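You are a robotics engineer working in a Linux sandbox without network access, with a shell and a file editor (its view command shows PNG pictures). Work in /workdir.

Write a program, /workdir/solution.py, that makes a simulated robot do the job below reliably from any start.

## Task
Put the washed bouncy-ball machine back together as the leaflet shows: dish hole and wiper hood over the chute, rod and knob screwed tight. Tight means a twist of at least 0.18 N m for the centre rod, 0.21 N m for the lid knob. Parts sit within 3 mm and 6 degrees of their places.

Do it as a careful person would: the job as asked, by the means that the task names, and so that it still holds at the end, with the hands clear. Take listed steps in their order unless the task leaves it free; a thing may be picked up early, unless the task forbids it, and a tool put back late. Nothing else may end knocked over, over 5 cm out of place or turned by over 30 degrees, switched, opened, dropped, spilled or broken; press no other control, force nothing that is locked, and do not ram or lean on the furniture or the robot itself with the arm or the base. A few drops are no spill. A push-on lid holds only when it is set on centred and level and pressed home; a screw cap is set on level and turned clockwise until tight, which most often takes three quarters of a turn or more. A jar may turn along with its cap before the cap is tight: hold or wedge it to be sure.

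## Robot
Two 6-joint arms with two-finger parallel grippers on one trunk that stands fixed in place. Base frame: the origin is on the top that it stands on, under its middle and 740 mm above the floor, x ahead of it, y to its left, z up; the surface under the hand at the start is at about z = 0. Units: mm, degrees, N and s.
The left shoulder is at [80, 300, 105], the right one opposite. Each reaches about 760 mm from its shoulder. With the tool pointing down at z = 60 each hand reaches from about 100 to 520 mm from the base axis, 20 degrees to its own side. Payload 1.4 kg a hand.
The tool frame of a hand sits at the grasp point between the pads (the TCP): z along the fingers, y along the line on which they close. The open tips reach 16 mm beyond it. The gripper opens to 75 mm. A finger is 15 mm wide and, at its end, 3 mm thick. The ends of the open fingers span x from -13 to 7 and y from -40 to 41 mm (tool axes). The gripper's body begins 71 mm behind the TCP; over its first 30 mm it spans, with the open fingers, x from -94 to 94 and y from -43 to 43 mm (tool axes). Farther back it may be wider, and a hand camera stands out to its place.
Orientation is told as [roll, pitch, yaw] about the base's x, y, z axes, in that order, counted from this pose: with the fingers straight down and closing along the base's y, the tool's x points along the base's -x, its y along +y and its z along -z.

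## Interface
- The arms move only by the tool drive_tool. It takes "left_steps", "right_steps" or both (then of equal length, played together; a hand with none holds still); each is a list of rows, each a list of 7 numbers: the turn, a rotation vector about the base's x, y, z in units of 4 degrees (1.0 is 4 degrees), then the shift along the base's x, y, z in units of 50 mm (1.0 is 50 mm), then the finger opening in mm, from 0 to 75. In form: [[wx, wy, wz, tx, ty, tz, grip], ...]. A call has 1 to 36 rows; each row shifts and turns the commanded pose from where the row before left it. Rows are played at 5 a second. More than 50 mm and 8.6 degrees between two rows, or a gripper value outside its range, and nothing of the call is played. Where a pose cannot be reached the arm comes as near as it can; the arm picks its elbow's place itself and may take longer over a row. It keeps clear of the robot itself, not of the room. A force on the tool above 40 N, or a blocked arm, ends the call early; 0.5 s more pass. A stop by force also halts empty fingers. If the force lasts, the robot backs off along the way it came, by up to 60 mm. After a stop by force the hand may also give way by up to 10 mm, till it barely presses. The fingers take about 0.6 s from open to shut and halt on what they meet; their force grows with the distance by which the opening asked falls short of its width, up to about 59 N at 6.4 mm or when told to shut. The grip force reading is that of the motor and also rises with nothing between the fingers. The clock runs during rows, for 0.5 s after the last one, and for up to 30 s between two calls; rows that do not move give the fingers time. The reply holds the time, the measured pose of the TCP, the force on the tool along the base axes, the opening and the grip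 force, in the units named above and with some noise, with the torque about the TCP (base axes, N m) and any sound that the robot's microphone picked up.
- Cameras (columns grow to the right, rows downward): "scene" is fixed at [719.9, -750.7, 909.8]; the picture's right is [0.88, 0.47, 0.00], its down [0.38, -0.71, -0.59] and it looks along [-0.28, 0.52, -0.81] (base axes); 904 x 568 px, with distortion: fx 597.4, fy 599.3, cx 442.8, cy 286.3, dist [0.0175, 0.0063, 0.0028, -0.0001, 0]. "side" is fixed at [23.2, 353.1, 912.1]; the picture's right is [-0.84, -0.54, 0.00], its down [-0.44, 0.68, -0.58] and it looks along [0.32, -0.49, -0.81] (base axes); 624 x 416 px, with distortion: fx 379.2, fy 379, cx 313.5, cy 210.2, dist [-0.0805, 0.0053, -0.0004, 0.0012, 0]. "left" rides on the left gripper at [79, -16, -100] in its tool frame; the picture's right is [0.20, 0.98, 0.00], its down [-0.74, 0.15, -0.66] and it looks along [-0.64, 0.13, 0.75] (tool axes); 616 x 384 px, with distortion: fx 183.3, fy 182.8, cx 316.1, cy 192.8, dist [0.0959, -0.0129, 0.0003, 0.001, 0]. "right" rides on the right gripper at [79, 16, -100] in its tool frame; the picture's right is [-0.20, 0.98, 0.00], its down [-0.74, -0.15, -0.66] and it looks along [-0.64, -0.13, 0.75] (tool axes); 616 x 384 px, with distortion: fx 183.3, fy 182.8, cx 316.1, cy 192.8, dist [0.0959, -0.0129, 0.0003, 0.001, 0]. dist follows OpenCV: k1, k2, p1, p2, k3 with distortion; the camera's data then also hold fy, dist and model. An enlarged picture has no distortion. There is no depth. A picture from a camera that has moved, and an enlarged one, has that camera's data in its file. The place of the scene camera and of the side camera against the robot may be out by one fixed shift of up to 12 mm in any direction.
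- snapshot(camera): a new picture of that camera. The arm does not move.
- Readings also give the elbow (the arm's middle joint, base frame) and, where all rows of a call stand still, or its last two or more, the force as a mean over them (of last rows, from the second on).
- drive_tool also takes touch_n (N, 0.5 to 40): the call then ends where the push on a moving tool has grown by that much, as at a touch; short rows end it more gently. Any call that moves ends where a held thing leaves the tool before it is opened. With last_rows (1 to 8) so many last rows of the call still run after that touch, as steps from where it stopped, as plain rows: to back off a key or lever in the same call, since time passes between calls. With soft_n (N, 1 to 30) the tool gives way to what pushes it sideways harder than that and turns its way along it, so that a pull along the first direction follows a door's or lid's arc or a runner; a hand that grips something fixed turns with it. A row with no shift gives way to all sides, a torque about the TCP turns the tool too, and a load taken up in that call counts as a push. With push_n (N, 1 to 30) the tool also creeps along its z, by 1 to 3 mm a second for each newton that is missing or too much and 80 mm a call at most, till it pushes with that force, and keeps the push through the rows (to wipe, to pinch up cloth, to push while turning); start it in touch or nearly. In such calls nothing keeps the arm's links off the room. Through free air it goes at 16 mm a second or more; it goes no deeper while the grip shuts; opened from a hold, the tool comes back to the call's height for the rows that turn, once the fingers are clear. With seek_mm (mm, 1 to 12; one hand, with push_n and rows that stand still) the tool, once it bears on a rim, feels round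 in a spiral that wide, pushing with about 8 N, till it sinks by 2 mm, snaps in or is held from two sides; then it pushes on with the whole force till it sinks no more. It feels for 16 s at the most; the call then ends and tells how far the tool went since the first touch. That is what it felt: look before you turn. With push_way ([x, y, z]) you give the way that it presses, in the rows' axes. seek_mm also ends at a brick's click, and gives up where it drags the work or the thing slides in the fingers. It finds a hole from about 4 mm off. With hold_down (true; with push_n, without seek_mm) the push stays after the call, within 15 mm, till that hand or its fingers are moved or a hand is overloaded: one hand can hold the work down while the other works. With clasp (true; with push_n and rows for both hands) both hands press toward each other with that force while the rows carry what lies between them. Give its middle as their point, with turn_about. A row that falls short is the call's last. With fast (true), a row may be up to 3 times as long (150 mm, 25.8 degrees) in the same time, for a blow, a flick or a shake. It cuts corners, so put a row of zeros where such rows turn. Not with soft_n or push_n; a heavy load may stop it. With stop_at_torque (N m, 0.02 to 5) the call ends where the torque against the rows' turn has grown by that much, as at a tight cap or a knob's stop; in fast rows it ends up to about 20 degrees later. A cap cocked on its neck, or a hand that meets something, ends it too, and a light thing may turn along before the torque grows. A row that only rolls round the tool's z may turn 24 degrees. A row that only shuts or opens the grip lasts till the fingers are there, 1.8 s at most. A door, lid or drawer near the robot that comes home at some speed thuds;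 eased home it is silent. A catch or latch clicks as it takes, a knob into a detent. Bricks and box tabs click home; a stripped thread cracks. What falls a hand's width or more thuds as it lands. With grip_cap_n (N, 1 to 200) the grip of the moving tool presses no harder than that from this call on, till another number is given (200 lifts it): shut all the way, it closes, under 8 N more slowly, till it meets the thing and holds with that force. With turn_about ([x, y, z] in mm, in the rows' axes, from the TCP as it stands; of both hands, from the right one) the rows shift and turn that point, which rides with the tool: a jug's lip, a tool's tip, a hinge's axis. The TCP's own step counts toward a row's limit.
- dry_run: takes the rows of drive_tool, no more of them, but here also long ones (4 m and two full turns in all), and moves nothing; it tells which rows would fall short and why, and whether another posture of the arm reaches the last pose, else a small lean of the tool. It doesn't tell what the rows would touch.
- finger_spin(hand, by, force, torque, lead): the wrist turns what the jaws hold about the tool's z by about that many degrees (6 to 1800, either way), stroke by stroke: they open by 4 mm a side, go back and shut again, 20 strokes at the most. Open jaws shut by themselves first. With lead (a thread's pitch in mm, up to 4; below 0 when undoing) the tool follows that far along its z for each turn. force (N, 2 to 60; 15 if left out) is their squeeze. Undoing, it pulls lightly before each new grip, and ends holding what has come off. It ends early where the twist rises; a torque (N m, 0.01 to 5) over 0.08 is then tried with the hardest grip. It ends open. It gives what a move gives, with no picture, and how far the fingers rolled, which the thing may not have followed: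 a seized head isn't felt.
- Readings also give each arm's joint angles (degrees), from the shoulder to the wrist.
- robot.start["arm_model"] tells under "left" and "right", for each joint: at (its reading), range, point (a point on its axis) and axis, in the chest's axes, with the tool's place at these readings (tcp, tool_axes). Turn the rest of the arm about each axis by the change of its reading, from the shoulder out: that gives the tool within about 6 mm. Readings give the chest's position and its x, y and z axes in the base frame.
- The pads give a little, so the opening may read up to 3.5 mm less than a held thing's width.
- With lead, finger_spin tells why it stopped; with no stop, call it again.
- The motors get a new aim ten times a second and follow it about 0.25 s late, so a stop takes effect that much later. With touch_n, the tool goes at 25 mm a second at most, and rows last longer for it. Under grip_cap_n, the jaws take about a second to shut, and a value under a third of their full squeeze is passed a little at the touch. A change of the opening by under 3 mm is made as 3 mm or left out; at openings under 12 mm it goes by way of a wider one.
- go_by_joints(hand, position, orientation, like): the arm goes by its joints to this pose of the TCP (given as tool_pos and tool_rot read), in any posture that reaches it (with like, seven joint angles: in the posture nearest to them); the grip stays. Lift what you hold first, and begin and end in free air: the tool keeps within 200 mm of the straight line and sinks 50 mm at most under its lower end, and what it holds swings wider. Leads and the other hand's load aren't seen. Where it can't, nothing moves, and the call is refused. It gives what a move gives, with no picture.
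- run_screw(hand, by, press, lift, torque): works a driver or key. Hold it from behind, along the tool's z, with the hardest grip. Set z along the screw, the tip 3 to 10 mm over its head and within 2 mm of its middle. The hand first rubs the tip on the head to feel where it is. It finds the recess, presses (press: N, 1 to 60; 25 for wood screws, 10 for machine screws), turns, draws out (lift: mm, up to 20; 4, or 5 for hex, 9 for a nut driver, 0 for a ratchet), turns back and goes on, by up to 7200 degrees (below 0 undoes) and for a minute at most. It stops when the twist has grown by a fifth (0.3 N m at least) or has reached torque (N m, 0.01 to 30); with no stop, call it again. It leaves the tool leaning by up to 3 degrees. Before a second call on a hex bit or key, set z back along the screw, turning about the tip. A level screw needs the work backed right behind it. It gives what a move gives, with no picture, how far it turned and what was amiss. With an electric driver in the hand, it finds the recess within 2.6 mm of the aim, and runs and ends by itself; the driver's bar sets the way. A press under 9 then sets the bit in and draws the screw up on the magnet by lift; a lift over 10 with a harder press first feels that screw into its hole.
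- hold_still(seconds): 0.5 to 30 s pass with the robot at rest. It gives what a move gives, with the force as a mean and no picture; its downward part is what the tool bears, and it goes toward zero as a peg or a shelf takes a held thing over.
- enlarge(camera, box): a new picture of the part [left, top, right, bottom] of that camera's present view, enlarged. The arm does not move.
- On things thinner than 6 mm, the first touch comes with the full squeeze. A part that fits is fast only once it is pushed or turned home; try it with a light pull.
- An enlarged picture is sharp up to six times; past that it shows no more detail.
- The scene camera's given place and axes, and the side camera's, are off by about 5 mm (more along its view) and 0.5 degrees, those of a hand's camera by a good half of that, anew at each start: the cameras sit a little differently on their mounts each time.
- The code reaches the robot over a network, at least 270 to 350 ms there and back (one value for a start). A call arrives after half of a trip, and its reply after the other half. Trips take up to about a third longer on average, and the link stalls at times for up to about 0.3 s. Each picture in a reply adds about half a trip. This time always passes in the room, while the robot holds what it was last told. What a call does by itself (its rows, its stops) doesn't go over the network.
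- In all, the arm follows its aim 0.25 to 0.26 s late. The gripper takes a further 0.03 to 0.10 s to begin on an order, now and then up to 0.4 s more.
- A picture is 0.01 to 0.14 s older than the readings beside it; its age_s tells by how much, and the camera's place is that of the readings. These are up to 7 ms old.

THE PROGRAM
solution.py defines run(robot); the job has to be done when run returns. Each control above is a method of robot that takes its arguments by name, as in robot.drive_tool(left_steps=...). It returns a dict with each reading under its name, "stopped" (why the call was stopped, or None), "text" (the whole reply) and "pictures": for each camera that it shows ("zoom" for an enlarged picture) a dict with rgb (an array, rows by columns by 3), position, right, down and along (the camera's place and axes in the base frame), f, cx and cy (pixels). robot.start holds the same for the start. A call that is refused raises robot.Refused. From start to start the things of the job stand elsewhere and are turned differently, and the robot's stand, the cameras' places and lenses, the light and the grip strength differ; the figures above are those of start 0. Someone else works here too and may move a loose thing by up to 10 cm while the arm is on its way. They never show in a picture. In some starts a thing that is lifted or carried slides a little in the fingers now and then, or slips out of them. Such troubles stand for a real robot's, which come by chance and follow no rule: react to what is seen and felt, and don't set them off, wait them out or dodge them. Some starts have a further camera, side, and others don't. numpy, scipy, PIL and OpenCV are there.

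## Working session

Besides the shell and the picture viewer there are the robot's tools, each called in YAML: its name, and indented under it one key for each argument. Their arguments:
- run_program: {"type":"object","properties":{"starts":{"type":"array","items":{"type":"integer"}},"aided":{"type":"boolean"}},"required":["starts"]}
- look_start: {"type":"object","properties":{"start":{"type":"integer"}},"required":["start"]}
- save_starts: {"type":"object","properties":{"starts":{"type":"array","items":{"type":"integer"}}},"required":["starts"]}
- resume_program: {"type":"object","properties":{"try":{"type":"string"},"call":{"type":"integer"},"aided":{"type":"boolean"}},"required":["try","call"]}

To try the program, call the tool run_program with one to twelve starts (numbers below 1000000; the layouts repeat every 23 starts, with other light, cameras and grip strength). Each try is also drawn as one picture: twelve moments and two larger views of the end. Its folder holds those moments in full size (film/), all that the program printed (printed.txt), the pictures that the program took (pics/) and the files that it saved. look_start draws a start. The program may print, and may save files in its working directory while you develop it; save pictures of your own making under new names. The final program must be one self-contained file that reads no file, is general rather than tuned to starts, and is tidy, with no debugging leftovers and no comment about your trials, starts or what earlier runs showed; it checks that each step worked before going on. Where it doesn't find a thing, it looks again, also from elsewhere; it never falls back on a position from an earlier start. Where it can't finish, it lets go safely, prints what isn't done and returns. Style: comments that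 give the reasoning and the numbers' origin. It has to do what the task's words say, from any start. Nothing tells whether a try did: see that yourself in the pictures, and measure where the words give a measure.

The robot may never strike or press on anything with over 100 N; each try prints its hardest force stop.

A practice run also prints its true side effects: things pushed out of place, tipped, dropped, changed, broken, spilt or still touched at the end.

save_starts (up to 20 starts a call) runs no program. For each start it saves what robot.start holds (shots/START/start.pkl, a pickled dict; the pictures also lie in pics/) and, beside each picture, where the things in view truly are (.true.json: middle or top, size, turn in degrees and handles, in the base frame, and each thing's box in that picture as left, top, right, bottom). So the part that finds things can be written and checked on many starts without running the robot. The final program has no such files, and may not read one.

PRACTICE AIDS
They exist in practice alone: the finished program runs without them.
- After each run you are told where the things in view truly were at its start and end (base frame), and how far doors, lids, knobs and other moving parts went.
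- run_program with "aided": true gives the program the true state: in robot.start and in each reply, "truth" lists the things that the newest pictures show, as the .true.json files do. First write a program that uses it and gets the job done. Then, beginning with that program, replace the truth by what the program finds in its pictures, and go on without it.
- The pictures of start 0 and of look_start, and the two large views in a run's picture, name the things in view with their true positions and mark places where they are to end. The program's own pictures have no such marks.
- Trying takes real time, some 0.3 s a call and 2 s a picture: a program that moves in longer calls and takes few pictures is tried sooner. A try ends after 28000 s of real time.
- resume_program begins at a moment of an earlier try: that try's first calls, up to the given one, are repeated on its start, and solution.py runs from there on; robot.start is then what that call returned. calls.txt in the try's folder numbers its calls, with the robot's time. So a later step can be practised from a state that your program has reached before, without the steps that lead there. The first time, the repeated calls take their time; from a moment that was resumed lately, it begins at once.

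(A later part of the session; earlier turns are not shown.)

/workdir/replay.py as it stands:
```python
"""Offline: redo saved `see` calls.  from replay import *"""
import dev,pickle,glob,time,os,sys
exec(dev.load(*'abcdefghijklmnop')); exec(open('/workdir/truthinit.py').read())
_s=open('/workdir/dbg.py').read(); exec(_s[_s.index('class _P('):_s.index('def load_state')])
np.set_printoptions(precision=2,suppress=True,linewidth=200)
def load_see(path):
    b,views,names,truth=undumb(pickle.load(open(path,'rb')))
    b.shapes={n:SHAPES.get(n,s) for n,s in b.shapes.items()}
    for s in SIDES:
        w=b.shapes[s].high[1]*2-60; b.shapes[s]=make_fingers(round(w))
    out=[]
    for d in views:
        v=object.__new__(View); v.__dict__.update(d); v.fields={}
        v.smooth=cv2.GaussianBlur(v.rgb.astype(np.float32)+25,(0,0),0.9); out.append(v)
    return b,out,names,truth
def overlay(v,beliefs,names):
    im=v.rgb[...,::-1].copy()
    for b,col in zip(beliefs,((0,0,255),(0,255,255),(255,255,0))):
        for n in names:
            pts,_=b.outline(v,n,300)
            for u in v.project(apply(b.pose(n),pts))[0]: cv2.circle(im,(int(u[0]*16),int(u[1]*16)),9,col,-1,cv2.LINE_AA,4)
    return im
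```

```bash
cd /workdir; cat src/jj_find* src/i_rig*
```

```text
# ---------------------------------------------------------------- finding things

# Colours as ranges of log(red / green), log(blue / green) and log brightness, each counted from the
# table's in the same camera, which takes out its colour cast. Measured on known parts in many pictures.
RED, STEEL = ((0.45, 3), (-0.25, 0.2), (-3, 1)), ((-0.06, 0.19), (-0.05, 0.2), (-0.95, 1))
TABLE = ((-0.04, 0.04), (-0.04, 0.04), (-0.3, 0.3))
COLOURS = {  # in the order of the search: the plain ones first, which then hide no others
    "wheel": ((-3, -0.2), (0.35, 3), (-3, 1)),
    "jar": ((0.1, 0.5), (-4, -1.15), (-1.5, 1)),
    "leaflet": ((0.1, 0.2), (0.015, 0.11), (-0.12, 1)),
    "body": RED, "lid": RED,
    "foot": ((0.04, 0.2), (0.03, 0.2), (-2, -0.55)),
    "dish": ((0.1, 0.22), (-0.08, 0.05), (-0.4, 1)),
    "wiper": ((0.47, 1.1), (-3, -0.3), (-3, 1)),
    "cup": ((-3, -0.2), (-3, -0.15), (-3, -0.3)),
    "knob": ((0.13, 0.44), (-1.15, -0.35), (-1.1, 0)),
    "globe": ((-0.12, -0.02), (0.03, 0.15), (-0.45, 0.05)),
    "mechanism": STEEL, "chute": STEEL, "rod": STEEL,
}
FOUND = 0.5  # share of edges that a thing must show when nothing else says that it is there
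LOOKS = ((-65, 40), (-25, -60), (-55, 80), (0, 80), (30, -80), (55, 40))  # first and last joint: they cover the table
UNSURE = spread(0.03, 30, 100, 0.1)  # upright on the table, but anywhere


@functools.lru_cache(None)
def core(name):
    """Points inside the coloured part of a thing; of the jar that is the lid alone."""
    shape = SHAPES[name]
    X = np.random.default_rng(0).uniform(shape.low, shape.high, (12000, 3))
    return X[(shape.distance(X) < 0) & (X[:, 2] > (110 if name == "jar" else 0))][:50]


def whole_turn(name):
    """Degrees after which a thing looks the same again."""
    return 360 // (PARTS[name].fold if name in PARTS else ROUND if name == "jar" else 1)


def spun(name, T, yaw):
    return twisted(T, np.r_[UP * yaw, 0, 0, 0], apply(T, SHAPES[name].middle))


def first(items):
    return items[0]


def sample(field, uv):
    flat_uv = uv.reshape(-1, uv.shape[-2], 2).astype(np.float32)
    values = [cv2.remap(field, flat_uv[i:i + 30000], None, cv2.INTER_NEAREST) for i in range(0, len(flat_uv), 30000)]
    return np.vstack(values).reshape(uv.shape[:-1])


class Finder(Scout):
    def __init__(self, robot):
        super().__init__(robot)
        self.green = {}  # for each camera: how many pixels of table it was taken from, and the table's colour
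        self.lead = {}  # for each part: by how much its way round has fitted better than any other

    def tints(self, view):
        """Each pixel's colour, counted from the table's, and which pixels the robot leaves free."""
        level = np.log(view.smooth - 13)
        tints = np.dstack([level[..., 0] - level[..., 1], level[..., 2] - level[..., 1], level.mean(-1)])
        uv = np.stack(np.meshgrid(*[np.arange(2, n, 4) for n in view.size]), -1)
        X = view.on_level(uv, 0)
        free = ~behind_balls(X.reshape(-1, 3), view.T[:3, 3], view.arms + [0, 0, 0, 3]).reshape(X.shape[:2])
        # Right before the robot, nearly all that is greenish is table.
        some = tints[2::4, 2::4]
        green = some[free & (np.abs(X[..., :2] - [330, 0]) < [200, 330]).all(-1) & (np.abs(some[..., :2].sum(-1) + 0.3) < 0.12)]
        if len(green) > self.green.get(view.camera, (30,))[0]:
            self.green[view.camera] = len(green), np.median(green, 0)
        free = cv2.resize(free.astype(np.uint8), tuple(view.size), interpolation=cv2.INTER_NEAREST)
        return tints - self.green.get(view.camera, (0, np.inf))[1], free

    def colour_maps(self, view, group):
        """What each pixel says for being inside a thing, and for being just outside it; 0 where it is hidden."""
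        tints, free = self.tints(view)
        for name, shape in self.belief.shapes.items():
            for solid in shape.solids * (name not in group):
                uv, depth = view.project(apply(self.belief.pose(name), solid.tris.reshape(-1, 3)))
                if depth.min() > 5:
                    hull = cv2.convexHull(np.round(uv).astype(np.int32))
                    cv2.polylines(cv2.fillConvexPoly(free, hull, 0), [hull], True, 0, 3)
        within = lambda ranges: cv2.inRange(tints, *zip(*np.array(ranges, float).tolist())) > 0
        table = within(TABLE)
        mine = np.any([within(COLOURS[n]) for n in group], 0) & ~table
        if group == ["leaflet"]:  # its print counts as paper
            paper = mine.astype(np.uint8) * free
            for outline in cv2.findContours(paper, cv2.RETR_EXTERNAL, cv2.CHAIN_APPROX_SIMPLE)[0]:
                cv2.fillConvexPoly(paper, cv2.convexHull(outline), 1)
            mine = (paper > 0) & ~table
        return np.float32(free * (2.0 * mine - 1)), np.float32(free * (1.0 * table - mine))

    def likely_places(self, view, name):
        """Poses on the table at which a picture shows a thing's colour in its outline, and table round it."""
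        group = self.group(name)
        inside, outside = self.colour_maps(view, group)
        inner = np.vstack([core(name)] + [apply(self.belief.value[n], core(n)) for n in group[1:]])[::len(group)]
        corners = self.envelope(name)
        corners = corners[::len(corners) // 48 + 1]
        step = np.clip(np.ptp(corners[:, :2], axis=0).max() / 12, 4, 20)
        P = np.stack(np.meshgrid(np.arange(-100, 900, step), np.arange(-800, 800, step), [0.0]), -1).reshape(-1, 1, 3)
        P = P[(sample(inside, view.project(P + inner[:12] * [0.3, 0.3, 1])[0]) > 0).mean(1) > 0.15]
        if len(P) == 0:
            return []
        ways, scores = unit(ring(4, 0)[0][:, :2]), []
        yaws = range(0, whole_turn(name), 30 if step < 20 else 15)
        for yaw in yaws:
            uv, depth = view.project(P + apply(flat(0, 0, 0, yaw), corners))
            rim = np.take_along_axis(uv, np.einsum("nik,jk->nji", uv, ways).argmax(-1)[..., None], 1)
            rim += ways * (2 + 1.2 * step * view.f / depth.mean(1))[:, None, None]
            rim = np.concatenate([rim, (rim + np.roll(rim, 1, 1)) / 2], 1)
            within = sample(inside, view.project(P + apply(flat(0, 0, 0, yaw), inner))[0])
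            beside = sample(outside, rim).mean(1)
            # The leaflet faces the robot; other tables have leaflets too, but they are not green.
            facing = unit(P[:, 0]) @ flat(0, 0, 0, yaw)[:3, 1] > 0.3 if name == "leaflet" else True
            scores.append((within.mean(1) + beside) * (beside > 0.05) * facing)
        scores, places = np.array(scores), []
        while scores.max() > 0.3 and len(places) < 3:
            k, i = np.unravel_index(scores.argmax(), scores.shape)
            places.append(flat(*P[i, 0], yaws[k]))
            scores[:, np.linalg.norm(P[:, 0] - P[i, 0], axis=1) < 30 + 6 * step] = 0
        return places

    def placed(self, name, T):
        belief = self.belief.copy()
        belief.add(name, T, UNSURE)
        belief.shapes[name] = SHAPES[name]
        return belief

    def try_out(self, view, name, guess):
        """The score and the belief after fitting a thing afresh from a guess."""
        belief = self.placed(name, guess)
        # A guess tells in which direction the thing lies from the camera, but hardly how far off.
        ray = guess[:3, 3] - belief.pose(view.camera)[:3, 3]
        cov = spread(5, 5, 2, 2) + block_diag(np.zeros((3, 3)), 0.01 * np.outer(ray, ray))
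        belief.learn(Tie(name, view.camera, belief.pose(name, view.camera), cov))
        trial, scores, _ = self.judge(belief, view, self.group(name))
        # A few edges fit anywhere, so a good part of the thing has to be in sight.
        return scores.get(name, 0) * min(1, trial.in_view(view, self.group(name)) / 0.6), trial

    def quarters(self, view, name, T):
        """Fits of a part at T and turned by quarters; some show their way round only by a hole or a slot."""
        yaws = range(0, whole_turn(name) if name in PARTS else 1, 90)
        return [self.try_out(view, name, spun(name, T, yaw)) for yaw in yaws]

    def identify(self, view, name, T, reach):
        """Tries a thing every way round within reach of T. The best fit: its score and its belief."""
        grid = np.linspace(-reach, reach, 21)
        shifts, guesses = np.stack(np.meshgrid(grid, grid, [0.0]), -1).reshape(-1, 1, 3), []
        for yaw in range(0, whole_turn(name), 15) if name != "leaflet" else range(-12, 13, 3):
            guess = spun(name, T, yaw)
            X, normal = self.placed(name, guess).lines(view, self.group(name))
            if len(X) > 20:
                px = view.f / np.median(view.project(X)[1])
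                scores = view.agreement(X + shifts, normal, max(reach / 10, 0.035 * SHAPES[name].radius) * px)
                guesses.append((-scores.max(), yaw, shifted(guess, shifts[scores.argmax(), 0])))
        fits = {}
        for _, yaw, guess in sorted(guesses, key=lambda guess: guess[:2]):
            if len(fits) < 3 and all(abs(wrap(yaw - other, whole_turn(name))) > 25 for other in fits):
                fits[yaw] = self.try_out(view, name, guess)
        best = max(fits.values(), key=first, default=(0, None))
        return max([best] + self.quarters(view, name, best[1].pose(name)), key=first) if best[0] > 0.35 else best

    def spot(self, camera, names):
        """Looks for these things with one camera. Returns those that it didn't find."""
        whole, missing = self.photo(camera), list(names)
        # The things that are known tell how the camera truly stands; the plainest go first.
        known = sorted(set(self.loose()) - set(names), key=lambda n: (
            -self.belief.in_view(whole, [n]) * min(SHAPES[n].radius, 70) * (n in PARTS and n != "globe"), n))
        self.see(whole, [n for name in known for n in self.group(name)])
        for name in names:
            for T in self.likely_places(self.masked(whole), name) if name in missing else []:
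                corners, reach = self.envelope(name), 12 + 0.15 * SHAPES[name].radius
                X = apply(T, ring(np.hypot(*corners[:, :2].T).max() + reach, 0)[0])
                view = self.photo(camera, np.vstack([X, X + UP * corners[:, 2].max()]))
                # Parts of one colour are told apart by their edges.
                score, belief, best = max(((*self.identify(self.masked(view), n, T, reach), n)
                                           for n in missing if COLOURS[n] == COLOURS[name]), key=first)
                if score > FOUND + 0.18 * (best == "leaflet"):  # its long edges fit even when it is slid along them
                    self.belief, self.lead[best] = belief, 0.0
                    missing.remove(best)
                if name not in missing:
                    break
        return missing

    def vantages(self, side=None):
        """Yields the cameras as they stand, and again each time that a free arm has gone to another look."""
        yield from self.cameras(side)
        for count, look in enumerate(LOOKS):
            for side, mate in (SIDES, SIDES[::-1]):
                with contextlib.suppress(Trouble):
                    if not self.holds(side):
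                        if not self.holds(mate):
                            self.park(mate)
                        self.rise(side)
                        self.travel(side, folded(side, *look, PEERING), wary=True)
                        yield from self.cameras(side)[:3 if count < 2 else 1]

    def survey(self):
        """Finds everything. The first looks are taken anyway, since they teach how each arm is bent."""
        self.wake()
        for side in SIDES:
            self.look(side, [side])
        missing, looks = list(COLOURS), 0
        for camera in self.vantages():
            looks += camera in SIDES
            if missing or camera in SIDES:
                missing = self.spot(camera, missing)
            if not missing and looks >= 4:
                break
        lost = [name for name in missing if name in PARTS]
        if lost:
            raise Trouble("can't find the " + ", ".join(lost))
        self.note_table()

    def find(self, side, name):
        for camera in self.vantages(side):
            if not self.spot(camera, [name]):
                return
        raise Trouble("can't find the " + name)

    def confirm(self, side, name):
        """Is the thing where it is thought to be? Asks one camera after the other."""
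        group = self.group(name)
        for camera in self.cameras(side):
            if self.in_sight(camera, name) > 0.35:
                view = self.photo(camera, self.around(group, camera))
                there = self.see(view, group)[group[0]]
                if there and len(group) == 1:
                    self.check_way_round(view, name)
                if there is not None:
                    return there
        return None

    def check_way_round(self, view, name):
        """Keeps count of how much better a part fits as it is than turned by quarters, and turns it if it doesn't."""
        if whole_turn(name) > 90 and self.lead.get(name, 1) < 0.1:
            fits = self.quarters(view, name, self.belief.pose(name))
            score, belief = max(fits[1:], key=first)
            self.lead[name] += fits[0][0] - score
            if self.lead[name] < -0.005:
                self.belief, self.lead[name] = belief, -self.lead[name]

    def look_round(self, side, name, near):
        """Checks a thing and those near a point, and finds again what isn't there. Moved, if any is elsewhere."""
        names = [n for n in self.loose() if n in PARTS and (n == name or norm((self.belief.pose(n)[:3, 3] - near)[:2]) < 330)]
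        before = {n: self.belief.pose(n) for n in names}
        doubtful = [n for n in names if n == name and self.confirm(side, n) is False]
        if not doubtful and set(names) - {name}:
            there = self.see(self.photo(side), [n for n in names for n in self.group(n)], keep=False)
            doubtful = [n for n in names if n != name and there[n] is False and self.confirm(side, n) is False]
        for n in doubtful:
            self.find(side, n)
        for n in names:
            moved = twist_to(before[n], self.belief.pose(n))
            if norm(moved[3:]) > 12 or abs(moved[2]) > 10 and PARTS[n].fold < ROUND:
                raise Moved(n)

    def approach(self, side, goal, name):
        """Crosses high over the table, makes sure that nothing has moved, and only then goes down."""
        target = self.belief.pose(name)[:3, 3] if name else goal()[:3, 3] * [1, 1, 0]
        lookout = self.above(side, goal(), target)
        self.rise(side)
        if lookout is not None:
            self.travel(side, lookout, wary=True)
        self.look_round(side, name, target)
        self.park(SIDES[side == "left"])
        self.travel(side, self.joints(side, goal()))


# ---------------------------------------------------------------- the robot

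class Trouble(Exception):
    """A step did not work out."""


class Moved(Trouble):
    """A thing was found in a new place, so the plan is out of date."""


def ease(count):
    return (1 - np.cos(np.pi * np.arange(1, count + 1) / count)) / 2


class Rig:
    """The arms and cameras. All poses that go in and out are true ones, not readings."""

    def __init__(self, robot):
        self.robot, self.belief, self.rng = robot, Belief(), np.random.default_rng(0)
        self.lenses, self.mounts = robot.start["pictures"], {side: [] for side in SIDES}
        self.aim = {side: tool_of(side, robot.start) for side in SIDES}
        self.lag = {side: np.zeros(6) for side in SIDES}
        self.held = None  # the leg under way, while its part is in the hand
        self.grip = {side: float(np.clip(robot.start[side + "_width"], 0, 75)) for side in SIDES}
        self.take(robot.start)
        for camera, picture in self.lenses.items():
            told = View(camera, picture).told
            # The spreads are the mounting errors that the task names.
            if camera in SIDES:
                self.belief.add(camera + " eye", inv(self.aim[camera]) @ told, spread(0.2, 0.2, 3.2, 3.2), camera)
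            else:
                self.belief.add(camera + " eye", told, spread(0.5, 0.5, 8, 8))

    def take(self, reply):
        self.reply = reply
        for side in SIDES:
            self.belief.read(side, solve_joints(side, tool_of(side, reply))[0])
            self.belief.shapes[side] = make_fingers(round(self.width(side)))

    def width(self, side):
        return self.reply[side + "_width"]

    def wrench(self, side):
        return np.r_[self.reply[side + "_wrist_torque"], self.reply[side + "_force"]]

    def holds(self, side):
        return self.held is not None and self.held.side == side

    def frames(self, side):
        return self.belief.linkage(side).frames(self.belief.q[side])

    def joints(self, side, T):
        q, room = self.belief.linkage(side).joints(T)
        if np.min(room) < 0:
            raise Trouble("out of the %s arm's reach" % side)
        return q

    # Rows count from the commanded pose (the aim), which the robot doesn't tell, so it is tracked here.

    def aim_for(self, side, q, press=0.0):
        """The aim under which the arm rests at q, its load borne, or pressed down by that many N."""
        if self.holds(side):
            centre = chain(side, q)[6][:3, :3] @ apply(self.belief.value[self.held.name], self.held.part.shape.middle)
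            force = UP * (self.held.part.weight - press)
            q = q + give(side, q, np.r_[np.cross(centre, force) / 1000, force])
        return twisted(chain(side, q)[6], self.lag[side])

    def note_lag(self, side):
        """At rest in free air: friction leaves the arm a little off its goal, so aim off by as much."""
        miss = twist_to(self.aim_for(side, self.belief.q[side]), self.aim[side])
        self.lag[side] = self.lag[side] + miss * (0.9 if norm(miss[3:]) > 2.5 else 0.6)

    def play(self, side, aims, **options):
        """Sends the aim through these poses, one a row. Returns why it was stopped, or None."""
        way = [self.aim[side]]
        for T in aims:
            start, d = way[-1], twist_to(way[-1], T)
            count = int(max(norm(d[:3]) / 8, norm(d[3:]) / 45)) + 1  # within the limits of a row
            way += [twisted(start, d * (k + 1) / count) for k in range(count)]
        rows = [[*map(float, twist_to(a, b) / [4, 4, 4, 50, 50, 50]), self.grip[side]] for a, b in zip(way, way[1:])]
        for i in range(0, len(rows), 36):
            try:
                self.take(self.robot.drive_tool(**{side + "_steps": rows[i:i + 36]}, **options))
            except self.robot.Refused as refusal:
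                raise Trouble("a move was refused: %s" % refusal) from None
            self.aim[side] = way[min(i + 36, len(rows))]
            stopped = self.reply["stopped"] or ("out of reach" if "out of reach" in self.reply["text"] else None)
            if stopped:
                # The aim is then left about where the tool got to.
                self.aim[side] = self.aim_for(side, self.belief.q[side])
                return stopped
        return None

    def move(self, side, stretches, free=True, press=0.0, **options):
        """Goes through lists of joint angles, halting after each so that the lagging arm cuts no corner."""
        off, aims = twist_to(self.aim_for(side, self.belief.q[side], press), self.aim[side]), []
        for qs in stretches:
            aims += [twisted(self.aim_for(side, q, press), off * (1 - t)) for q, t in zip(qs, ease(len(qs)))]
            aims, off = aims + aims[-1:], np.zeros(6)
        stopped = self.play(side, aims, **options)
        if free and not stopped:
            self.note_lag(side)
        return stopped

    def glide(self, side, *goals, pace=8.0, **options):
        """Straight lines through these poses, at about pace mm a row, easing in and out."""
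        stretches = []
        for start, T in zip((self.belief.pose(side), *goals), goals):
            d = twist_to(start, T)
            shares = ease(int(max(norm(d[3:]) / pace, norm(d[:3]) / 4)) + 3)
            stretches.append(self.joints(side, np.array([twisted(start, d * t) for t in shares])))
        stopped = self.move(side, stretches, **options)
        if stopped:
            raise Trouble("the %s hand was stopped: %s" % (side, stopped))

    def follow(self, side, corners):
        """Straight lines in joint angles; slower with a load."""
        stretches = []
        for a, b in zip(corners, corners[1:]):
            fine = chain(side, np.linspace(a, b, 20))[6]
            rates = np.array([twist_to(A, B) for A, B in zip(fine, fine[1:])]) * 19
            rows = max(np.linalg.norm(rates[:, 3:], axis=1).max() / 28, np.linalg.norm(rates[:, :3], axis=1).max() / 4.8)
            stretches.append(a + np.outer(ease(int(rows * (1.4 if self.holds(side) else 1)) + 3), b - a))
        return self.move(side, stretches)

    def set_grip(self, side, opening, **options):
        self.grip[side] = float(opening)
        self.play(side, [self.aim[side]] * 3, **options)

    def photo(self, camera, X=None):
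        """An enlarged picture that holds the points X, or the whole view."""
        lens, belief = self.lenses[camera], self.belief
        size = np.array(lens["rgb"].shape[1::-1], float)
        low, high = np.zeros(2), size
        if X is not None:
            x = apply(inv(belief.pose(camera + " eye")), X)
            x = np.clip(x[:, :2] / np.maximum(x[:, 2:], 10), -1.5, 1.5)
            k1, k2 = lens.get("dist", (0, 0))[:2]
            r2 = (x * x).sum(1, keepdims=True)
            uv = np.clip(x * (1 + k1 * r2 + k2 * r2 ** 2) * lens["f"] + [lens["cx"], lens["cy"]], 0, size)
            half = np.clip(((uv.max(0) - uv.min(0) + 8) / size).max(), 1 / 6, 1) * size / 2
            middle = np.clip((uv.max(0) + uv.min(0)) / 2, half, size - half)
            low, high = middle - half, middle + half
        reply = self.robot.enlarge(camera=camera, box=[int(round(v)) for v in (*low, *high)])
        view = View(camera + " eye", reply["pictures"]["zoom"])
        if camera in SIDES:
            # The arm creeps on a little after its last reading, which the picture's pose tells.
            self.mounts[camera].append(inv(tool_of(camera, self.reply)) @ view.told)
            belief.read(camera, solve_joints(camera, view.told @ inv(np.mean(self.mounts[camera], 0)))[0])
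        return self.masked(view)

    def masked(self, view):
        """Tells a view where it was taken from and what the robot hides in it."""
        view.T, balls = self.belief.pose(view.camera), [TRUNK + [0, 0, 0, 4]]
        for side in SIDES:
            frames = self.frames(side)
            hand = carried(frames[6], hand_balls(side, 75)[2 * len(FINGER):])
            balls += [carried(frames[k], b) for k, b in LINK_BALLS.items()]
            balls.append(hand[np.linalg.norm(hand[:, :3] - view.T[:3, 3], axis=1) > hand[:, 3] + 65])  # not the camera's bracket
        view.arms = np.vstack(balls)
        return view
```

```bash
cd /workdir; cat src/d_parts* src/c_shape*; cat dbg.py prog_full.py st.py
```

```text
# ---------------------------------------------------------------- the machine's parts
# Sizes in mm, measured by fitting these outlines to enlarged pictures. Every part has its
# origin on the post's axis or in its own middle, level with its underside, and its front at -y.

def both(make):
    return [make(1), make(-1)]


def make_foot():
    # The plate's edges are rounded, so they show 0.6 mm inside its 140 x 156 x 12.
    solids = [box(-69.4, 69.4, -85.4, 69.4, 0.6, 11.4)]
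    for sx in (1, -1):  # four tapered pegs, which go inside the body's corners
        solids += both(lambda sy: Hull([(sx * x, sy * y, z) for z, ends in (
            (12, (40.1, 52.1)), (18, (40.1, 52.1)), (24, (42.6, 49.6))) for x in ends for y in ends]))
    fence = lambda at, out, top: [(at, 12), (at + 3 * out, 12), (at + 3 * out, top), (at + 2.1 * out, top)]
    solids += both(lambda s: prism("y", fence(28.6 * s, s, 19), 11.4, 46.6))  # the cup's frame
    solids += both(lambda s: prism("x", fence(29 + 14.6 * s, s, 19), -31.6, 31.6))
    solids += both(lambda s: prism("y", fence(19.6 * s, s, 19), -48, -16))  # the chute's rails and stops
    solids += both(lambda s: prism("x", fence(-44.6 + 32.5 * s, s, 19), -16, 16))
    return Shape(solids + make_post().solids)


def make_post():
    square = ((4.5, 141.5), (4.5, 149.4), (3.4, 153))
    return Shape([Lathe([(0, 12), (7, 12), (7, 139.8), (6.3, 141.5), (0, 141.5)]),
                  Hull([(x * w, y * w, z) for x in (1, -1) for y in (1, -1) for w, z in square]),
                  Lathe([(0, 153), (3, 153), (3, 163), (1.8, 164), (0, 164)])])


def make_cup():
    # Its walls meet in seams, which would pass for the outline of a cup that is farther off.
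    x, y = 27.95, 13.9
    seams = [line(*ends) for s in (1, -1) for ends in (
        [(-x, s * y, 3), (x, s * y, 3)], [(s * x, -y, 3), (s * x, y, 3)],
        [(25.15, s * y, 3), (25.15, s * y, 35.8)], [(-25.15, s * y, 3), (-25.15, s * y, 35.8)])]
    return Shape(both(lambda s: box(x * s, 25.15 * s, -y, y, 0, 35.8)) + both(lambda s: box(-x, x, y * s, 11.1 * s, 0, 35.8))
                 + [box(-x, x, -y, y, 0, 3)], seams)


def make_chute():
    cheek = [(-32, 0), (32, 0), (32, 33), (-12.1, 33), (-32, 17.2)]
    return Shape(both(lambda s: prism("x", cheek, 19 * s, 16 * s))
                 + [prism("x", [(-32, 0), (32, 0), (32, 22), (-32, 3.2)], -16, 16), box(-16, 16, -32, -29.5, 0, 16.8)])


def make_body():
    a, b = 56, 52.6
    slot = lambda s: [(a * s, 43.8), (26 * s, 43.8), (26 * s, 95), (28 * s, 100), (a * s, 100)]
    door = lambda s: [(a * s, 43.8), (20.2 * s, 43.8), (20.2 * s, 4), (22.2 * s, 0), (a * s, 0)]
    return Shape(both(lambda s: box(a * s, b * s, -a, a, 0, 100))
                 + [box(-a, a, b, a, 0, 100), box(-30, 30, -a, -b, 36, 43.8)]
                 + both(lambda s: prism("y", slot(s), -a, -b)) + both(lambda s: prism("y", door(s), -a, -b)))


def make_mechanism():
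    back = [(5.3, 0), (7.5, 0), (7.5, 53.9), (3.4, 53.9), (3.4, 5)]
    return Shape([box(-31, 31, -4.6, -1.1, 0, 53.9), box(-25.4, 25.4, -1.1, 3.4, 0.5, 53.9), prism("x", back, -31, 31),
                  box(-19.2, 19.2, -18.7, -13.8, 23, 30.6), box(-13.7, 13.7, -4.66, -4.6, 45.8, 49.6)]
                 + both(lambda s: box(16.1 * s, 24.9 * s, 7.5, 20, 0, 43.5)))


def make_dish():
    wall = [(52.4, 10.8), (61.5, 10.8), (61.5, 38), (59.2, 38), (58.5, 33), (58.5, 23.5), (52.4, 23.5)]
    return Shape([box(-62, 62, -62, 62, 7.3, 10.8), box(-51, 51, -51, 51, 0, 7.3), Lathe(wall)],
                 [ring(7.5, 10.8), ring(14.4, 10.8, (0, -33))])


def make_wheel():
    return Shape([Lathe([(7.4, 0), (51.3, 0), (51.3, 12.1), (14, 12.1), (14, 23.8), (7.4, 23.8)])],
                 [ring(14.3, 12.1, at) for at in ((33, 0), (0, 33), (-33, 0))])


def make_wiper():
    hood = [(x * s, y) for s in (1, -1) for x, y in ((13, -13), (22, -20), (22, -44.2), (11.8, -49.2))]
    return Shape(both(lambda s: box(13 * s, 4.8 * s, -13, 13, 11, 23)) + both(lambda s: box(-13, 13, 13 * s, 4.8 * s, 11, 23))
                 + [prism("z", hood, 11, 13.8), box(-7.9, 7.9, 13, 40, 11, 13.8), box(-1.9, 1.9, 20, 39, 0, 11)]
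                 + both(lambda s: box(18 * s, 22 * s, -43, -21, 0, 11)))


@functools.lru_cache(None)
def make_fingers(width):
    """Both fingers in the tool's frame. Sections: z, front x, back x, inner y, outer y."""
    cuts = ((16, 6.9, -3, -0.37, 2.97), (7, 7.1, -12, 0, 4.5), (-11.4, 7.35, -28.3, 0.71, 7.58),
            (-36, 7.47, -49.9, 2.4, 17.7), (-71, 7.5, -90, 3, 30))
    corners = lambda cuts, s: [(x, s * (y + width / 2), z) for z, *ends in cuts for x in ends[:2] for y in ends[2:]]
    shape = Shape([Hull(corners(part, s)) for part in (cuts[:3], cuts[2:]) for s in (1, -1)])
    exact = shape.pts[:, 2] > -34  # farther back the outline is only good enough to tell what it hides
    shape.pts, shape.tan = shape.pts[exact], shape.tan[exact]
    return shape


SHAPES = {
    "foot": make_foot(), "cup": make_cup(), "chute": make_chute(), "body": make_body(),
    "mechanism": make_mechanism(), "dish": make_dish(), "wheel": make_wheel(), "wiper": make_wiper(),
    "rod": Shape([Lathe([(0, 0), (12.87, 0), (12.87, 16), (3.97, 19.3), (3.97, 113), (2.9, 115), (0, 115)])]),
    "globe": Shape([Lathe([(54.3, 0), (56.9, 0), (56.9, 100), (54.3, 100)])], clear=True),
    "lid": Shape([Lathe([(4.5, 0), (61.5, 0), (61.5, 9.5), (18, 19), (18, 30.7), (16.5, 32), (4.5, 32)])]),
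    "knob": Shape([Lathe([(0, 0), (11, 0), (11, 3.8), (14.7, 3.8), (15.75, 5.1), (15.75, 17), (13.9, 19.2), (0, 19.2)])]),
    # Things to keep clear of. The leaflet is an A3 card that leans back by 30 degrees.
    "leaflet": Shape([prism("x", [(-96.9, 1.8), (-96, 1.3), (51.5, 259.4), (50.6, 259.9)], -210.4, 210.4)]),
    "jar": Shape([Lathe([(0, 0), (44.5, 0), (44.5, 110), (46.7, 110), (46.7, 121.6), (0, 121.6)])]),
}
WALL = Shape([box(-1500, 1500, 115, 400, 0, 900)])  # in the leaflet's frame: it stands at the back of the table


# ---------------------------------------------------------------- solids and shapes
# A shape is a union of convex hulls and lathed solids. It gives three things: its edges (to
# fit it to pictures), its triangles (to tell what hides what) and distances (to keep clear).

STEP = 1.5  # mm between the samples on an edge


def line(a, b):
    """Samples and tangents of a straight edge."""
    d = np.subtract(b, a)
    n = max(1, int(norm(d) / STEP))
    return a + np.outer((np.arange(n) + 0.5) / n, d), np.tile(unit(d), (n, 1))


def ring(r, z, at=(0, 0)):
    """Samples and tangents of a level circle."""
    a = np.linspace(0, 2 * np.pi, max(12, int(2 * np.pi * r / STEP)), endpoint=False)
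    c, s = np.cos(a), np.sin(a)
    return np.c_[at[0] + r * c, at[1] + r * s, z + 0 * a], np.c_[-s, c, 0 * a]


class Hull:
    def __init__(self, corners):
        h = ConvexHull(np.array(corners, float))
        self.tris = h.points[h.simplices]
        self.planes = np.unique(h.equations.round(6), axis=0)
        edges = [line(*np.delete(self.tris[i], k, 0)) for i, others in enumerate(h.neighbors) for k, j in enumerate(others)
                 if i < j and h.equations[i, :3] @ h.equations[j, :3] < 0.999]
        self.cones, (self.pts, self.tan) = [], map(np.vstack, zip(*edges))

    def distance(self, X):
        return (self.planes[:, :3] @ X.reshape(-1, 3).T + self.planes[:, 3:]).max(0).reshape(X.shape[:-1])


class Lathe:
    """A closed outline of (radius, z) corners, turned about the z axis."""

    def __init__(self, outline):
        self.a = np.array(outline, float)
        self.b = np.roll(self.a, -1, 0)
        n = 32 if self.a[:, 0].max() > 25 else 14
        angles = np.linspace(0, 2 * np.pi, n + 1)
        rim = lambda r, z: np.c_[r * np.cos(angles), r * np.sin(angles), z + 0 * angles]
        tris, rings, self.cones = [], [], []
        for before, a, b in zip(np.roll(self.a, 1, 0), self.a, self.b):
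            A, B = rim(*a), rim(*b)
            if a[0] > 0:
                tris.append(np.stack([A[:-1], A[1:], B[1:]], 1))
                if unit(a - before) @ unit(b - a) < 0.94:
                    rings.append(ring(*a))
            if b[0] > 0:
                tris.append(np.stack([A[:-1], B[1:], B[:-1]], 1))
            if a[1] != b[1] and min(a[0], b[0]) > 0:
                self.cones.append((*a, *b))
        self.tris = np.vstack(tris)
        self.pts, self.tan = (np.vstack(part) for part in zip(*rings))

    def distance(self, X):
        x, y, z = X.reshape(-1, 3).T
        r, z, (dr, dz) = np.hypot(x, y) - self.a[:, :1], z - self.a[:, 1:], (self.b - self.a).T[..., None]
        t = np.clip((r * dr + z * dz) / (dr * dr + dz * dz), 0, 1)
        d = np.sqrt(((r - t * dr) ** 2 + (z - t * dz) ** 2)[self.a[:, 0] + self.b[:, 0] > 0].min(0))
        crossings = ((z > 0) != (z > dz)) & (r < z * (dr / np.where(dz == 0, 1, dz)))
        return np.where(crossings.sum(0) % 2 == 1, -d, d).reshape(X.shape[:-1])


def box(x0, x1, y0, y1, z0, z1):
    return Hull([(x, y, z) for x in (x0, x1) for y in (y0, y1) for z in (z0, z1)])


def prism(axis, outline, a, b):
    """A convex outline (in the two other axes, in their order) drawn out along an axis."""
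    return Hull([np.insert(np.array(p, float), "xyz".index(axis), e) for p in outline for e in (a, b)])


class Shape:
    def __init__(self, solids, marks=(), clear=False):
        """marks: further (samples, tangents) that lie on the surface, such as the rims of holes."""
        self.solids, self.clear = solids, clear
        self.tris = np.vstack([s.tris for s in solids])
        self.cones = [c for s in solids for c in s.cones]
        pts, tan = np.vstack([s.pts for s in solids]), np.vstack([s.tan for s in solids])
        # Where solids meet flush, the material fills half or all of a small circle round the edge.
        u = unit(np.cross(tan, [0.31, 0.57, 0.76]))
        v = np.cross(tan, u)
        angles = np.linspace(0.05, 0.05 + 2 * np.pi, 24, endpoint=False)
        filled = sum(self.distance(pts + 0.05 * (np.cos(a) * u + np.sin(a) * v)) < 0 for a in angles)
        real = (filled != 12) & (filled < 24)
        self.pts = np.vstack([pts[real]] + [m[0] for m in marks])
        self.tan = np.vstack([tan[real]] + [m[1] for m in marks])
        corners = self.tris.reshape(-1, 3)
        self.low, self.high = corners.min(0), corners.max(0)
        self.middle = (self.low + self.high) / 2
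        self.radius = np.linalg.norm(corners - self.middle, axis=1).max()
        self.corners = corners[ConvexHull(corners).vertices]

    def distance(self, X):
        return np.min([s.distance(X) for s in self.solids], 0)

    def edges(self, eye):
        """Edge samples and tangents, with the outlines that round faces show to this eye."""
        edges = [(self.pts, self.tan)]
        far, bearing = np.hypot(eye[0], eye[1]), np.arctan2(eye[1], eye[0])
        for r0, z0, r1, z1 in self.cones:
            reach = (r0 + (r1 - r0) * (eye[2] - z0) / (z1 - z0)) / max(far, 1e-6)
            if abs(reach) < 1 and np.hypot(r1 - r0, z1 - z0) > STEP:
                edges += [line(*[(r * np.cos(a), r * np.sin(a), z) for r, z in ((r0, z0), (r1, z1))])
                          for a in (bearing - np.arccos(reach), bearing + np.arccos(reach))]
        return map(np.vstack, zip(*edges))


def hidden(X, eye, tris, slack=1.2):
    """Which points lie more than slack mm behind one of the triangles, seen from eye."""
    out = np.zeros(len(X), bool)
    if len(X) == 0 or len(tris) == 0:
        return out
    V = tris - eye
    det = np.linalg.det(V)
    V, det = V[np.abs(det) > 1], det[np.abs(det) > 1]
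    # A ray meets a triangle where it is a mix of the rays to the corners with no negative share.
    rows = [(np.cross(V[:, (k + 1) % 3], V[:, (k + 2) % 3]) / det[:, None]).T.astype(np.float32) for k in range(3)]
    D = X - eye
    D = (D - slack * unit(D)).astype(np.float32)
    for i in range(0, len(X), 256):
        a, b, c = (D[i:i + 256] @ m for m in rows)
        out[i:i + 256] = ((np.minimum(np.minimum(a, b), c) > 0) & (a + b + c > 1)).any(1)
    return out


def behind_balls(X, eye, balls):
    """Which points lie behind one of the balls (x, y, z, radius), seen from eye."""
    C, far = balls[:, :3] - eye, np.linalg.norm(X - eye, axis=1)
    along = unit(X - eye) @ C.T
    return (((C * C).sum(1) - along ** 2 < balls[:, 3] ** 2) & (along > 0) & (along < far[:, None])).any(1)
# ---- debugging wrapper (never part of the final program)
import pickle, time, traceback, os
np.set_printoptions(precision=2, suppress=True, linewidth=200)
LOG = open('log.txt', 'w')
def log(*a):
    print(*a, file=LOG, flush=True)
class Spy:
    def __init__(self, robot, n=0):
        self._r, self.n, self.truth, self.start, self.t = robot, n, {}, robot.start, 0
        self.Refused = robot.Refused
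        self._note(robot.start)
    def _note(self, r):
        for t in r.get('truth', []): self.truth[NAMES.get(t['name'], t['name'])] = dict(t, n=self.n)
        self.t = r.get('t', self.t)
    def __getattr__(self, k):
        f = getattr(self._r, k)
        def g(**kw):
            r = f(**kw); self.n += 1; self._note(r)
            if k != 'enlarge':
                s = 'left' if 'left_steps' in kw or kw.get('hand') == 'left' else 'right'
                log('  #%d t%.0f %s %s n%d %s' % (self.n, self.t, k[:4], s[0], len(kw.get(s + '_steps', ())), {a: b for a, b in kw.items() if 'steps' not in a} or ''),
                    r.get(s + '_tool_pos'), 'F', r.get(s + '_force'), 'M', r.get(s + '_wrist_torque'), 'w', r.get(s + '_width'), r.get('stopped') or '', r.get('sound') or '')
                extra = [l for l in r['text'].split('\n') if l.strip() and not l.startswith(('left_', 'right_', 'chest', 't:', 'truth')) and 'joints allow' not in l and 'every row is in' not in l]
                if extra: log('     TEXT', ' | '.join(extra)[:400])
            return r
        return g
def true_err(job, n, old=False):
    t = job.robot.truth.get(n)
    if t is None or (t['n'] != job.robot.n and not old) or n not in SHAPES: return ''
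    T = job.belief.pose(n); c = apply(T, SHAPES[n].middle)
    return 'err%s yaw%.1f tilt%.1f/%.1f' % (np.round(c - t['centre'], 1), wrap(yaw_of(T) - t['yaw'], 360 / PARTS[n].fold if n in PARTS else 360), tilt_of(T), t.get('tilt', 0))
def true_seat(job, n):
    t, f = job.robot.truth.get(n), job.robot.truth.get('foot')
    if t is None or f is None: return ''
    F = truth_pose(f); S = F @ raised(PARTS[n].seat, -PARTS[n].thread * (n in job.machine))
    d = F[:3, :3].T @ (np.array(t['centre']) - apply(S, SHAPES[n].middle))
    return 'TRUE %s yaw %.0f tilt %.0f (#%d)' % (np.round(d, 1), wrap(t['yaw'] - f['yaw'], 360 / PARTS[n].fold), t.get('tilt', 0), t['n'])
SAVE = dict(pics=True, views=False)
_see = Scout.see
_fitted = Belief.fitted
LAST = {}
def fitted(self, views, names):
    trial, sights = _fitted(self, views, names)
    LAST.update({s.thing: (s.match, len(s.pts)) for s in sights}); return trial, sights
Belief.fitted = fitted
def see(self, v, names, *a, **k):
    before = self.belief.copy(); t0 = time.process_time(); LAST.clear()
    if SAVE['views']:
        os.makedirs('v', exist_ok=True)
        b = before.copy(); b.shapes = {n: (None if n in SHAPES else s) for n, s in b.shapes.items()}
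        open('v/%04d.pkl' % self.robot.n, 'wb').write(dumb((b, [dict(vars(v), smooth=None, fields={})], names, self.robot.truth)))
    out = _see(self, v, names, *a, **k)
    wide = k.get('keep') is False
    rel = true_seat(self, self.held.name) if self.held and 'foot' in names and not wide else ''
    if rel:
        d = twist_to(self.held.part.seat @ self.held.put, self.belief.pose(self.held.name, 'foot')); rel += ' BELIEF %s' % np.round(d[[3, 4, 5, 2, 0, 1]], 1)
    log(' see #%d %s %.1fs' % (self.robot.n, v.camera[:-4], time.process_time() - t0),
        '; '.join('%s%s %.2f/%d%s' % (n[:4], {True: '', False: '!!', None: '?'}[s], *LAST.get(n, (0, 0)), ' ' + true_err(self, n) if i < 1 and not rel and not wide else '') for i, (n, s) in enumerate(out.items()) if (not wide and (i == 0 or s is not None)) or s is False or (s and LAST[n][0] < .5)), rel)
    if SAVE['pics']:
        os.makedirs('o', exist_ok=True)
        im = np.clip(v.rgb[..., ::-1] * 1.0, 0, 255).astype(np.uint8)
        for b, col in ((before, (0, 0, 255)), (self.belief, (0, 255, 255))):
            for n in names:
                pts, _ = b.outline(v, n, 200)
                for u in v.project(apply(b.pose(n), pts))[0]:
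                    cv2.circle(im, (int(u[0] * 16), int(u[1] * 16)), 9, col, -1, cv2.LINE_AA, 4)
        cv2.imwrite('o/%04d.jpg' % self.robot.n, im, [1, 85])
    return out
Scout.see = see
def traced(name):
    f = getattr(Job, name)
    def g(self, *a, **k):
        log('>> %s #%d' % (name, self.robot.n), *[getattr(x, 'name', None) or (x if isinstance(x, str) else '') for x in a])
        try: r = f(self, *a, **k)
        except Trouble as e:
            if not getattr(e, 'told', 0): log('!! TROUBLE in %s: %r' % (name, e)); e.told = 1
            raise
        if r is not None: log('<< %s' % name, r)
        if name in ('insert', 'release', 'tighten'): log('  ', a[0].name, true_seat(self, a[0].name))
        return r
    setattr(Job, name, g)
for _n in ('pick', 'insert', 'release', 'put_down', 'tighten', 'survey', 'find', 'fell_in', 'sway', 'approach', 'recover', 'next_leg', 'clear_off'):
    if hasattr(Job, _n): traced(_n)
_play = Rig.play
def play(self, side, aims, **k):
    r = _play(self, side, aims, **k)
    if not r and SAVE.get('lag'): log('       lag', np.round(twist_to(self.aim[side], tool_of(side, self.reply)), 1))
    return r
Rig.play = play
def save_state(job, tag):
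    keep = {k: v for k, v in vars(job).items() if k != 'robot'}
    if job.held: keep['held'] = copy.copy(job.held); keep['held'].part = None
    b = keep['belief'] = job.belief.copy()
    b.shapes = {n: (None if n in SHAPES else s) for n, s in b.shapes.items()}
    pickle.dump((job.robot.n, job.robot.truth, dumb(keep)), open('state_%s.pkl' % tag, 'wb'))
    log('== state %s at call %d' % (tag, job.robot.n))
class _P(pickle.Pickler):
    def reducer_override(self, o):
        if type(o).__name__ in ('Belief', 'Shape', 'Hull', 'Lathe', 'Leg', 'Grasp', 'View'): return (dict, ({'__cls': type(o).__name__, **vars(o)},))
        return NotImplemented
def dumb(o):
    import io
    f = io.BytesIO(); _P(f).dump(o); return f.getvalue()
def undumb(o):
    if isinstance(o, dict):
        d = {k: undumb(v) for k, v in o.items()}
        if '__cls' in d:
            x = object.__new__(globals()[d.pop('__cls')]); x.__dict__.update(d); return x
        return d
    if isinstance(o, list): return [undumb(v) for v in o]
    if isinstance(o, tuple): return tuple(undumb(v) for v in o)
    return o
def load_state(robot, path):
    n, truth, keep = pickle.load(open(path, 'rb'))
    job = object.__new__(Job); job.__dict__.update(undumb(pickle.loads(keep)))
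    job.belief.shapes = {n: SHAPES.get(n, s) for n, s in job.belief.shapes.items()}
    if job.held: job.held.part = PARTS[job.held.name]
    if robot is not None:
        job.robot = Spy(robot, n); job.robot.truth = {**truth, **job.robot.truth}
    return job

LAGS = []
_note_lag = Rig.note_lag
def note_lag(self, side):
    held = self.held.name if self.holds(side) else None
    LAGS.append((self.robot.n, side, self.aim[side], self.belief.q[side], held, held and self.belief.value[held], self.wrench(side), self.lag[side]))
    pickle.dump(LAGS, open('lags.pkl', 'wb'))
    return _note_lag(self, side)
Rig.note_lag = note_lag
START = int(os.getcwd().split('start')[-1]) if 'start' in os.getcwd() else -1
_spot = Finder.spot
def spot(self, camera, names):
    t0 = time.process_time(); n0 = self.robot.n
    missing = _spot(self, camera, names)
    log('>> spot #%d-%d %s %.0fs' % (n0, self.robot.n, camera, time.process_time() - t0), 'missing', [m[:4] for m in missing],
        '| found', '; '.join(n[:4] + ' ' + (true_err(self, n, True)) for n in names if n not in missing))
    return missing
Finder.spot = spot
_next = Job.next_leg
def next_leg(self):
    save_state(self, '%04d' % self.robot.n); t0 = time.process_time()
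    leg = _next(self)
    if leg: log('== LEG #%d' % self.robot.n, leg.name, leg.side, 'g', leg.g, 'lean', leg.grasp.lean, 'low', leg.grasp.low, 'w', leg.grasp.width, 'cost %.1f' % leg.cost,
        'sweep %d' % leg.sweep if leg.sweep else 'seat' if leg.spot is None else np.r_[leg.spot[:2, 3], yaw_of(leg.spot)].round(), '%.0fs' % (time.process_time() - t0))
    return leg
Job.next_leg = next_leg
_survey = Job.survey
def survey(self):
    _survey(self)
    log('== SURVEY', '; '.join(n[:4] + ' ' + true_err(self, n, True) for n in self.loose() if n in SHAPES))
Job.survey = survey
_run = run
def run(robot):
    SAVE['views'] = START >= 0
    try: _run(Spy(robot))
    except Exception:
        log(traceback.format_exc()); print('ERR', traceback.format_exc().split('\n')[-2][-100:])
exec(open('replay.py').read()); exec(_s[_s.index('def load_state'):_s.index('LAGS = []')])
_p=open('pt.py').read(); exec(_p[_p.index('def desc'):_p.index('def show')])
np.set_printoptions(precision=1,suppress=True,linewidth=200)
def state(run,k=-1):
    fs=sorted(glob.glob('runs/%s/state_*.pkl'%run)); f=fs[k] if k<20 else 'runs/%s/state_%04d.pkl'%(run,k)
    j=load_state(None,f); j.truth=pickle.load(open(f,'rb'))[1]
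    for s in SIDES: j.belief.shapes[s]=make_fingers(40)
    return j
def top(j,path='view/a.png',extra=()):
    im=np.full((900,1500,3),255,np.uint8); px=lambda X:np.int32(np.c_[750-X[:,1],750-X[:,0]])
    def draw(sh,T,col,lab=''):
        X=apply(T,sh.corners); cv2.polylines(im,[cv2.convexHull(px(X))],True,col,1)
        if lab: cv2.putText(im,lab,tuple(px(T[None,:3,3])[0]),0,.4,col)
    for n,(sh,T,p) in {**FIXTURES,**j.things()}.items(): draw(sh,T,(0,0,0),n[:4])
    F=j.belief.pose('foot'); cv2.line(im,*map(tuple,px(apply(F,np.array([[0,0,0],[0,-85,0.]])))),(0,0,255),2)
    draw(j.table if hasattr(j.table,'corners') else Shape([j.table]),np.eye(4),(0,160,0))
    for T in extra: draw(SHAPES['foot'],T,(255,120,0))
    cv2.imwrite(path,im); return im
```

```bash
cd /workdir; grep -n -E "== LEG|!! TROUBLE|>> find|>> spot|== SURVEY" runs/026_start121/log.txt | cut -c1-330 | tail -32; ls runs/026_start121/*.pkl; cat runs/026_start121/printed.txt | tail -40 | cut -c1-250
```

```text
9:>> spot #6-31 scene 31s missing ['foot', 'dish', 'wipe', 'cup', 'mech', 'chut', 'rod'] | found whee ; jar ; leaf ; body ; lid ; knob ; glob 
11:>> spot #31-45 side 33s missing ['wipe', 'mech', 'chut'] | found foot ; dish ; cup ; rod 
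15:>> spot #47-53 left 13s missing ['chut'] | found wipe ; mech 
17:>> spot #53-57 scene 6s missing ['chut'] | found 
19:>> spot #57-61 side 7s missing ['chut'] | found 
25:>> spot #65-67 right 7s missing [] | found chut 
30:>> spot #70-71 left 4s missing [] | found 
35:>> spot #74-75 right 3s missing [] | found 
36:== SURVEY whee ; jar ; leaf ; body ; lid ; knob ; glob ; foot ; dish ; cup ; rod ; wipe ; mech ; chut 
40:== LEG #75 cup left g 59 lean 0 low 24 w 56 cost 5.7 seat 9s
89:== LEG #112 chute left g 49 lean 36 low 21 w 38 cost 1.3 seat 0s
136:== LEG #147 body left g 47 lean 10 low 76 w 3.4 cost 5.5 [ 336.  444. -120.] 1s
169:== LEG #172 body left g 33 lean 44 low 76 w 3.4 cost 1.4 seat 0s
228:== LEG #219 mechanism right g 45 lean 36 low 39 w 12.1 cost 1.0 seat 0s
235:>> find #223 right mechanism
237:>> spot #223-227 right 5s missing [] | found mech 
238:!! TROUBLE in approach: Moved('mechanism')
242:== LEG #227 mechanism left g 37 lean 60 low 39 w 12.1 cost 2.9 seat 0s
248:>> find #230 left mechanism
250:>> spot #230-234 left 2s missing ['mech'] | found 
252:>> spot #234-238 scene 3s missing ['mech'] | found 
254:>> spot #238-241 side 3s missing [] | found mech 
255:!! TROUBLE in approach: Moved('mechanism')
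258:!! TROUBLE in next_leg: Stuck('no grasp reaches both the mechanism and its seat')
runs/026_start121/lags.pkl
runs/026_start121/state_0075.pkl
runs/026_start121/state_0112.pkl
runs/026_start121/state_0147.pkl
runs/026_start121/state_0172.pkl
runs/026_start121/state_0219.pkl
runs/026_start121/state_0227.pkl
runs/026_start121/state_0241.pkl
Stopped: no grasp reaches both the mechanism and its seat
Not done: mechanism, dish, wheel, wiper, rod, globe, lid, knob
```

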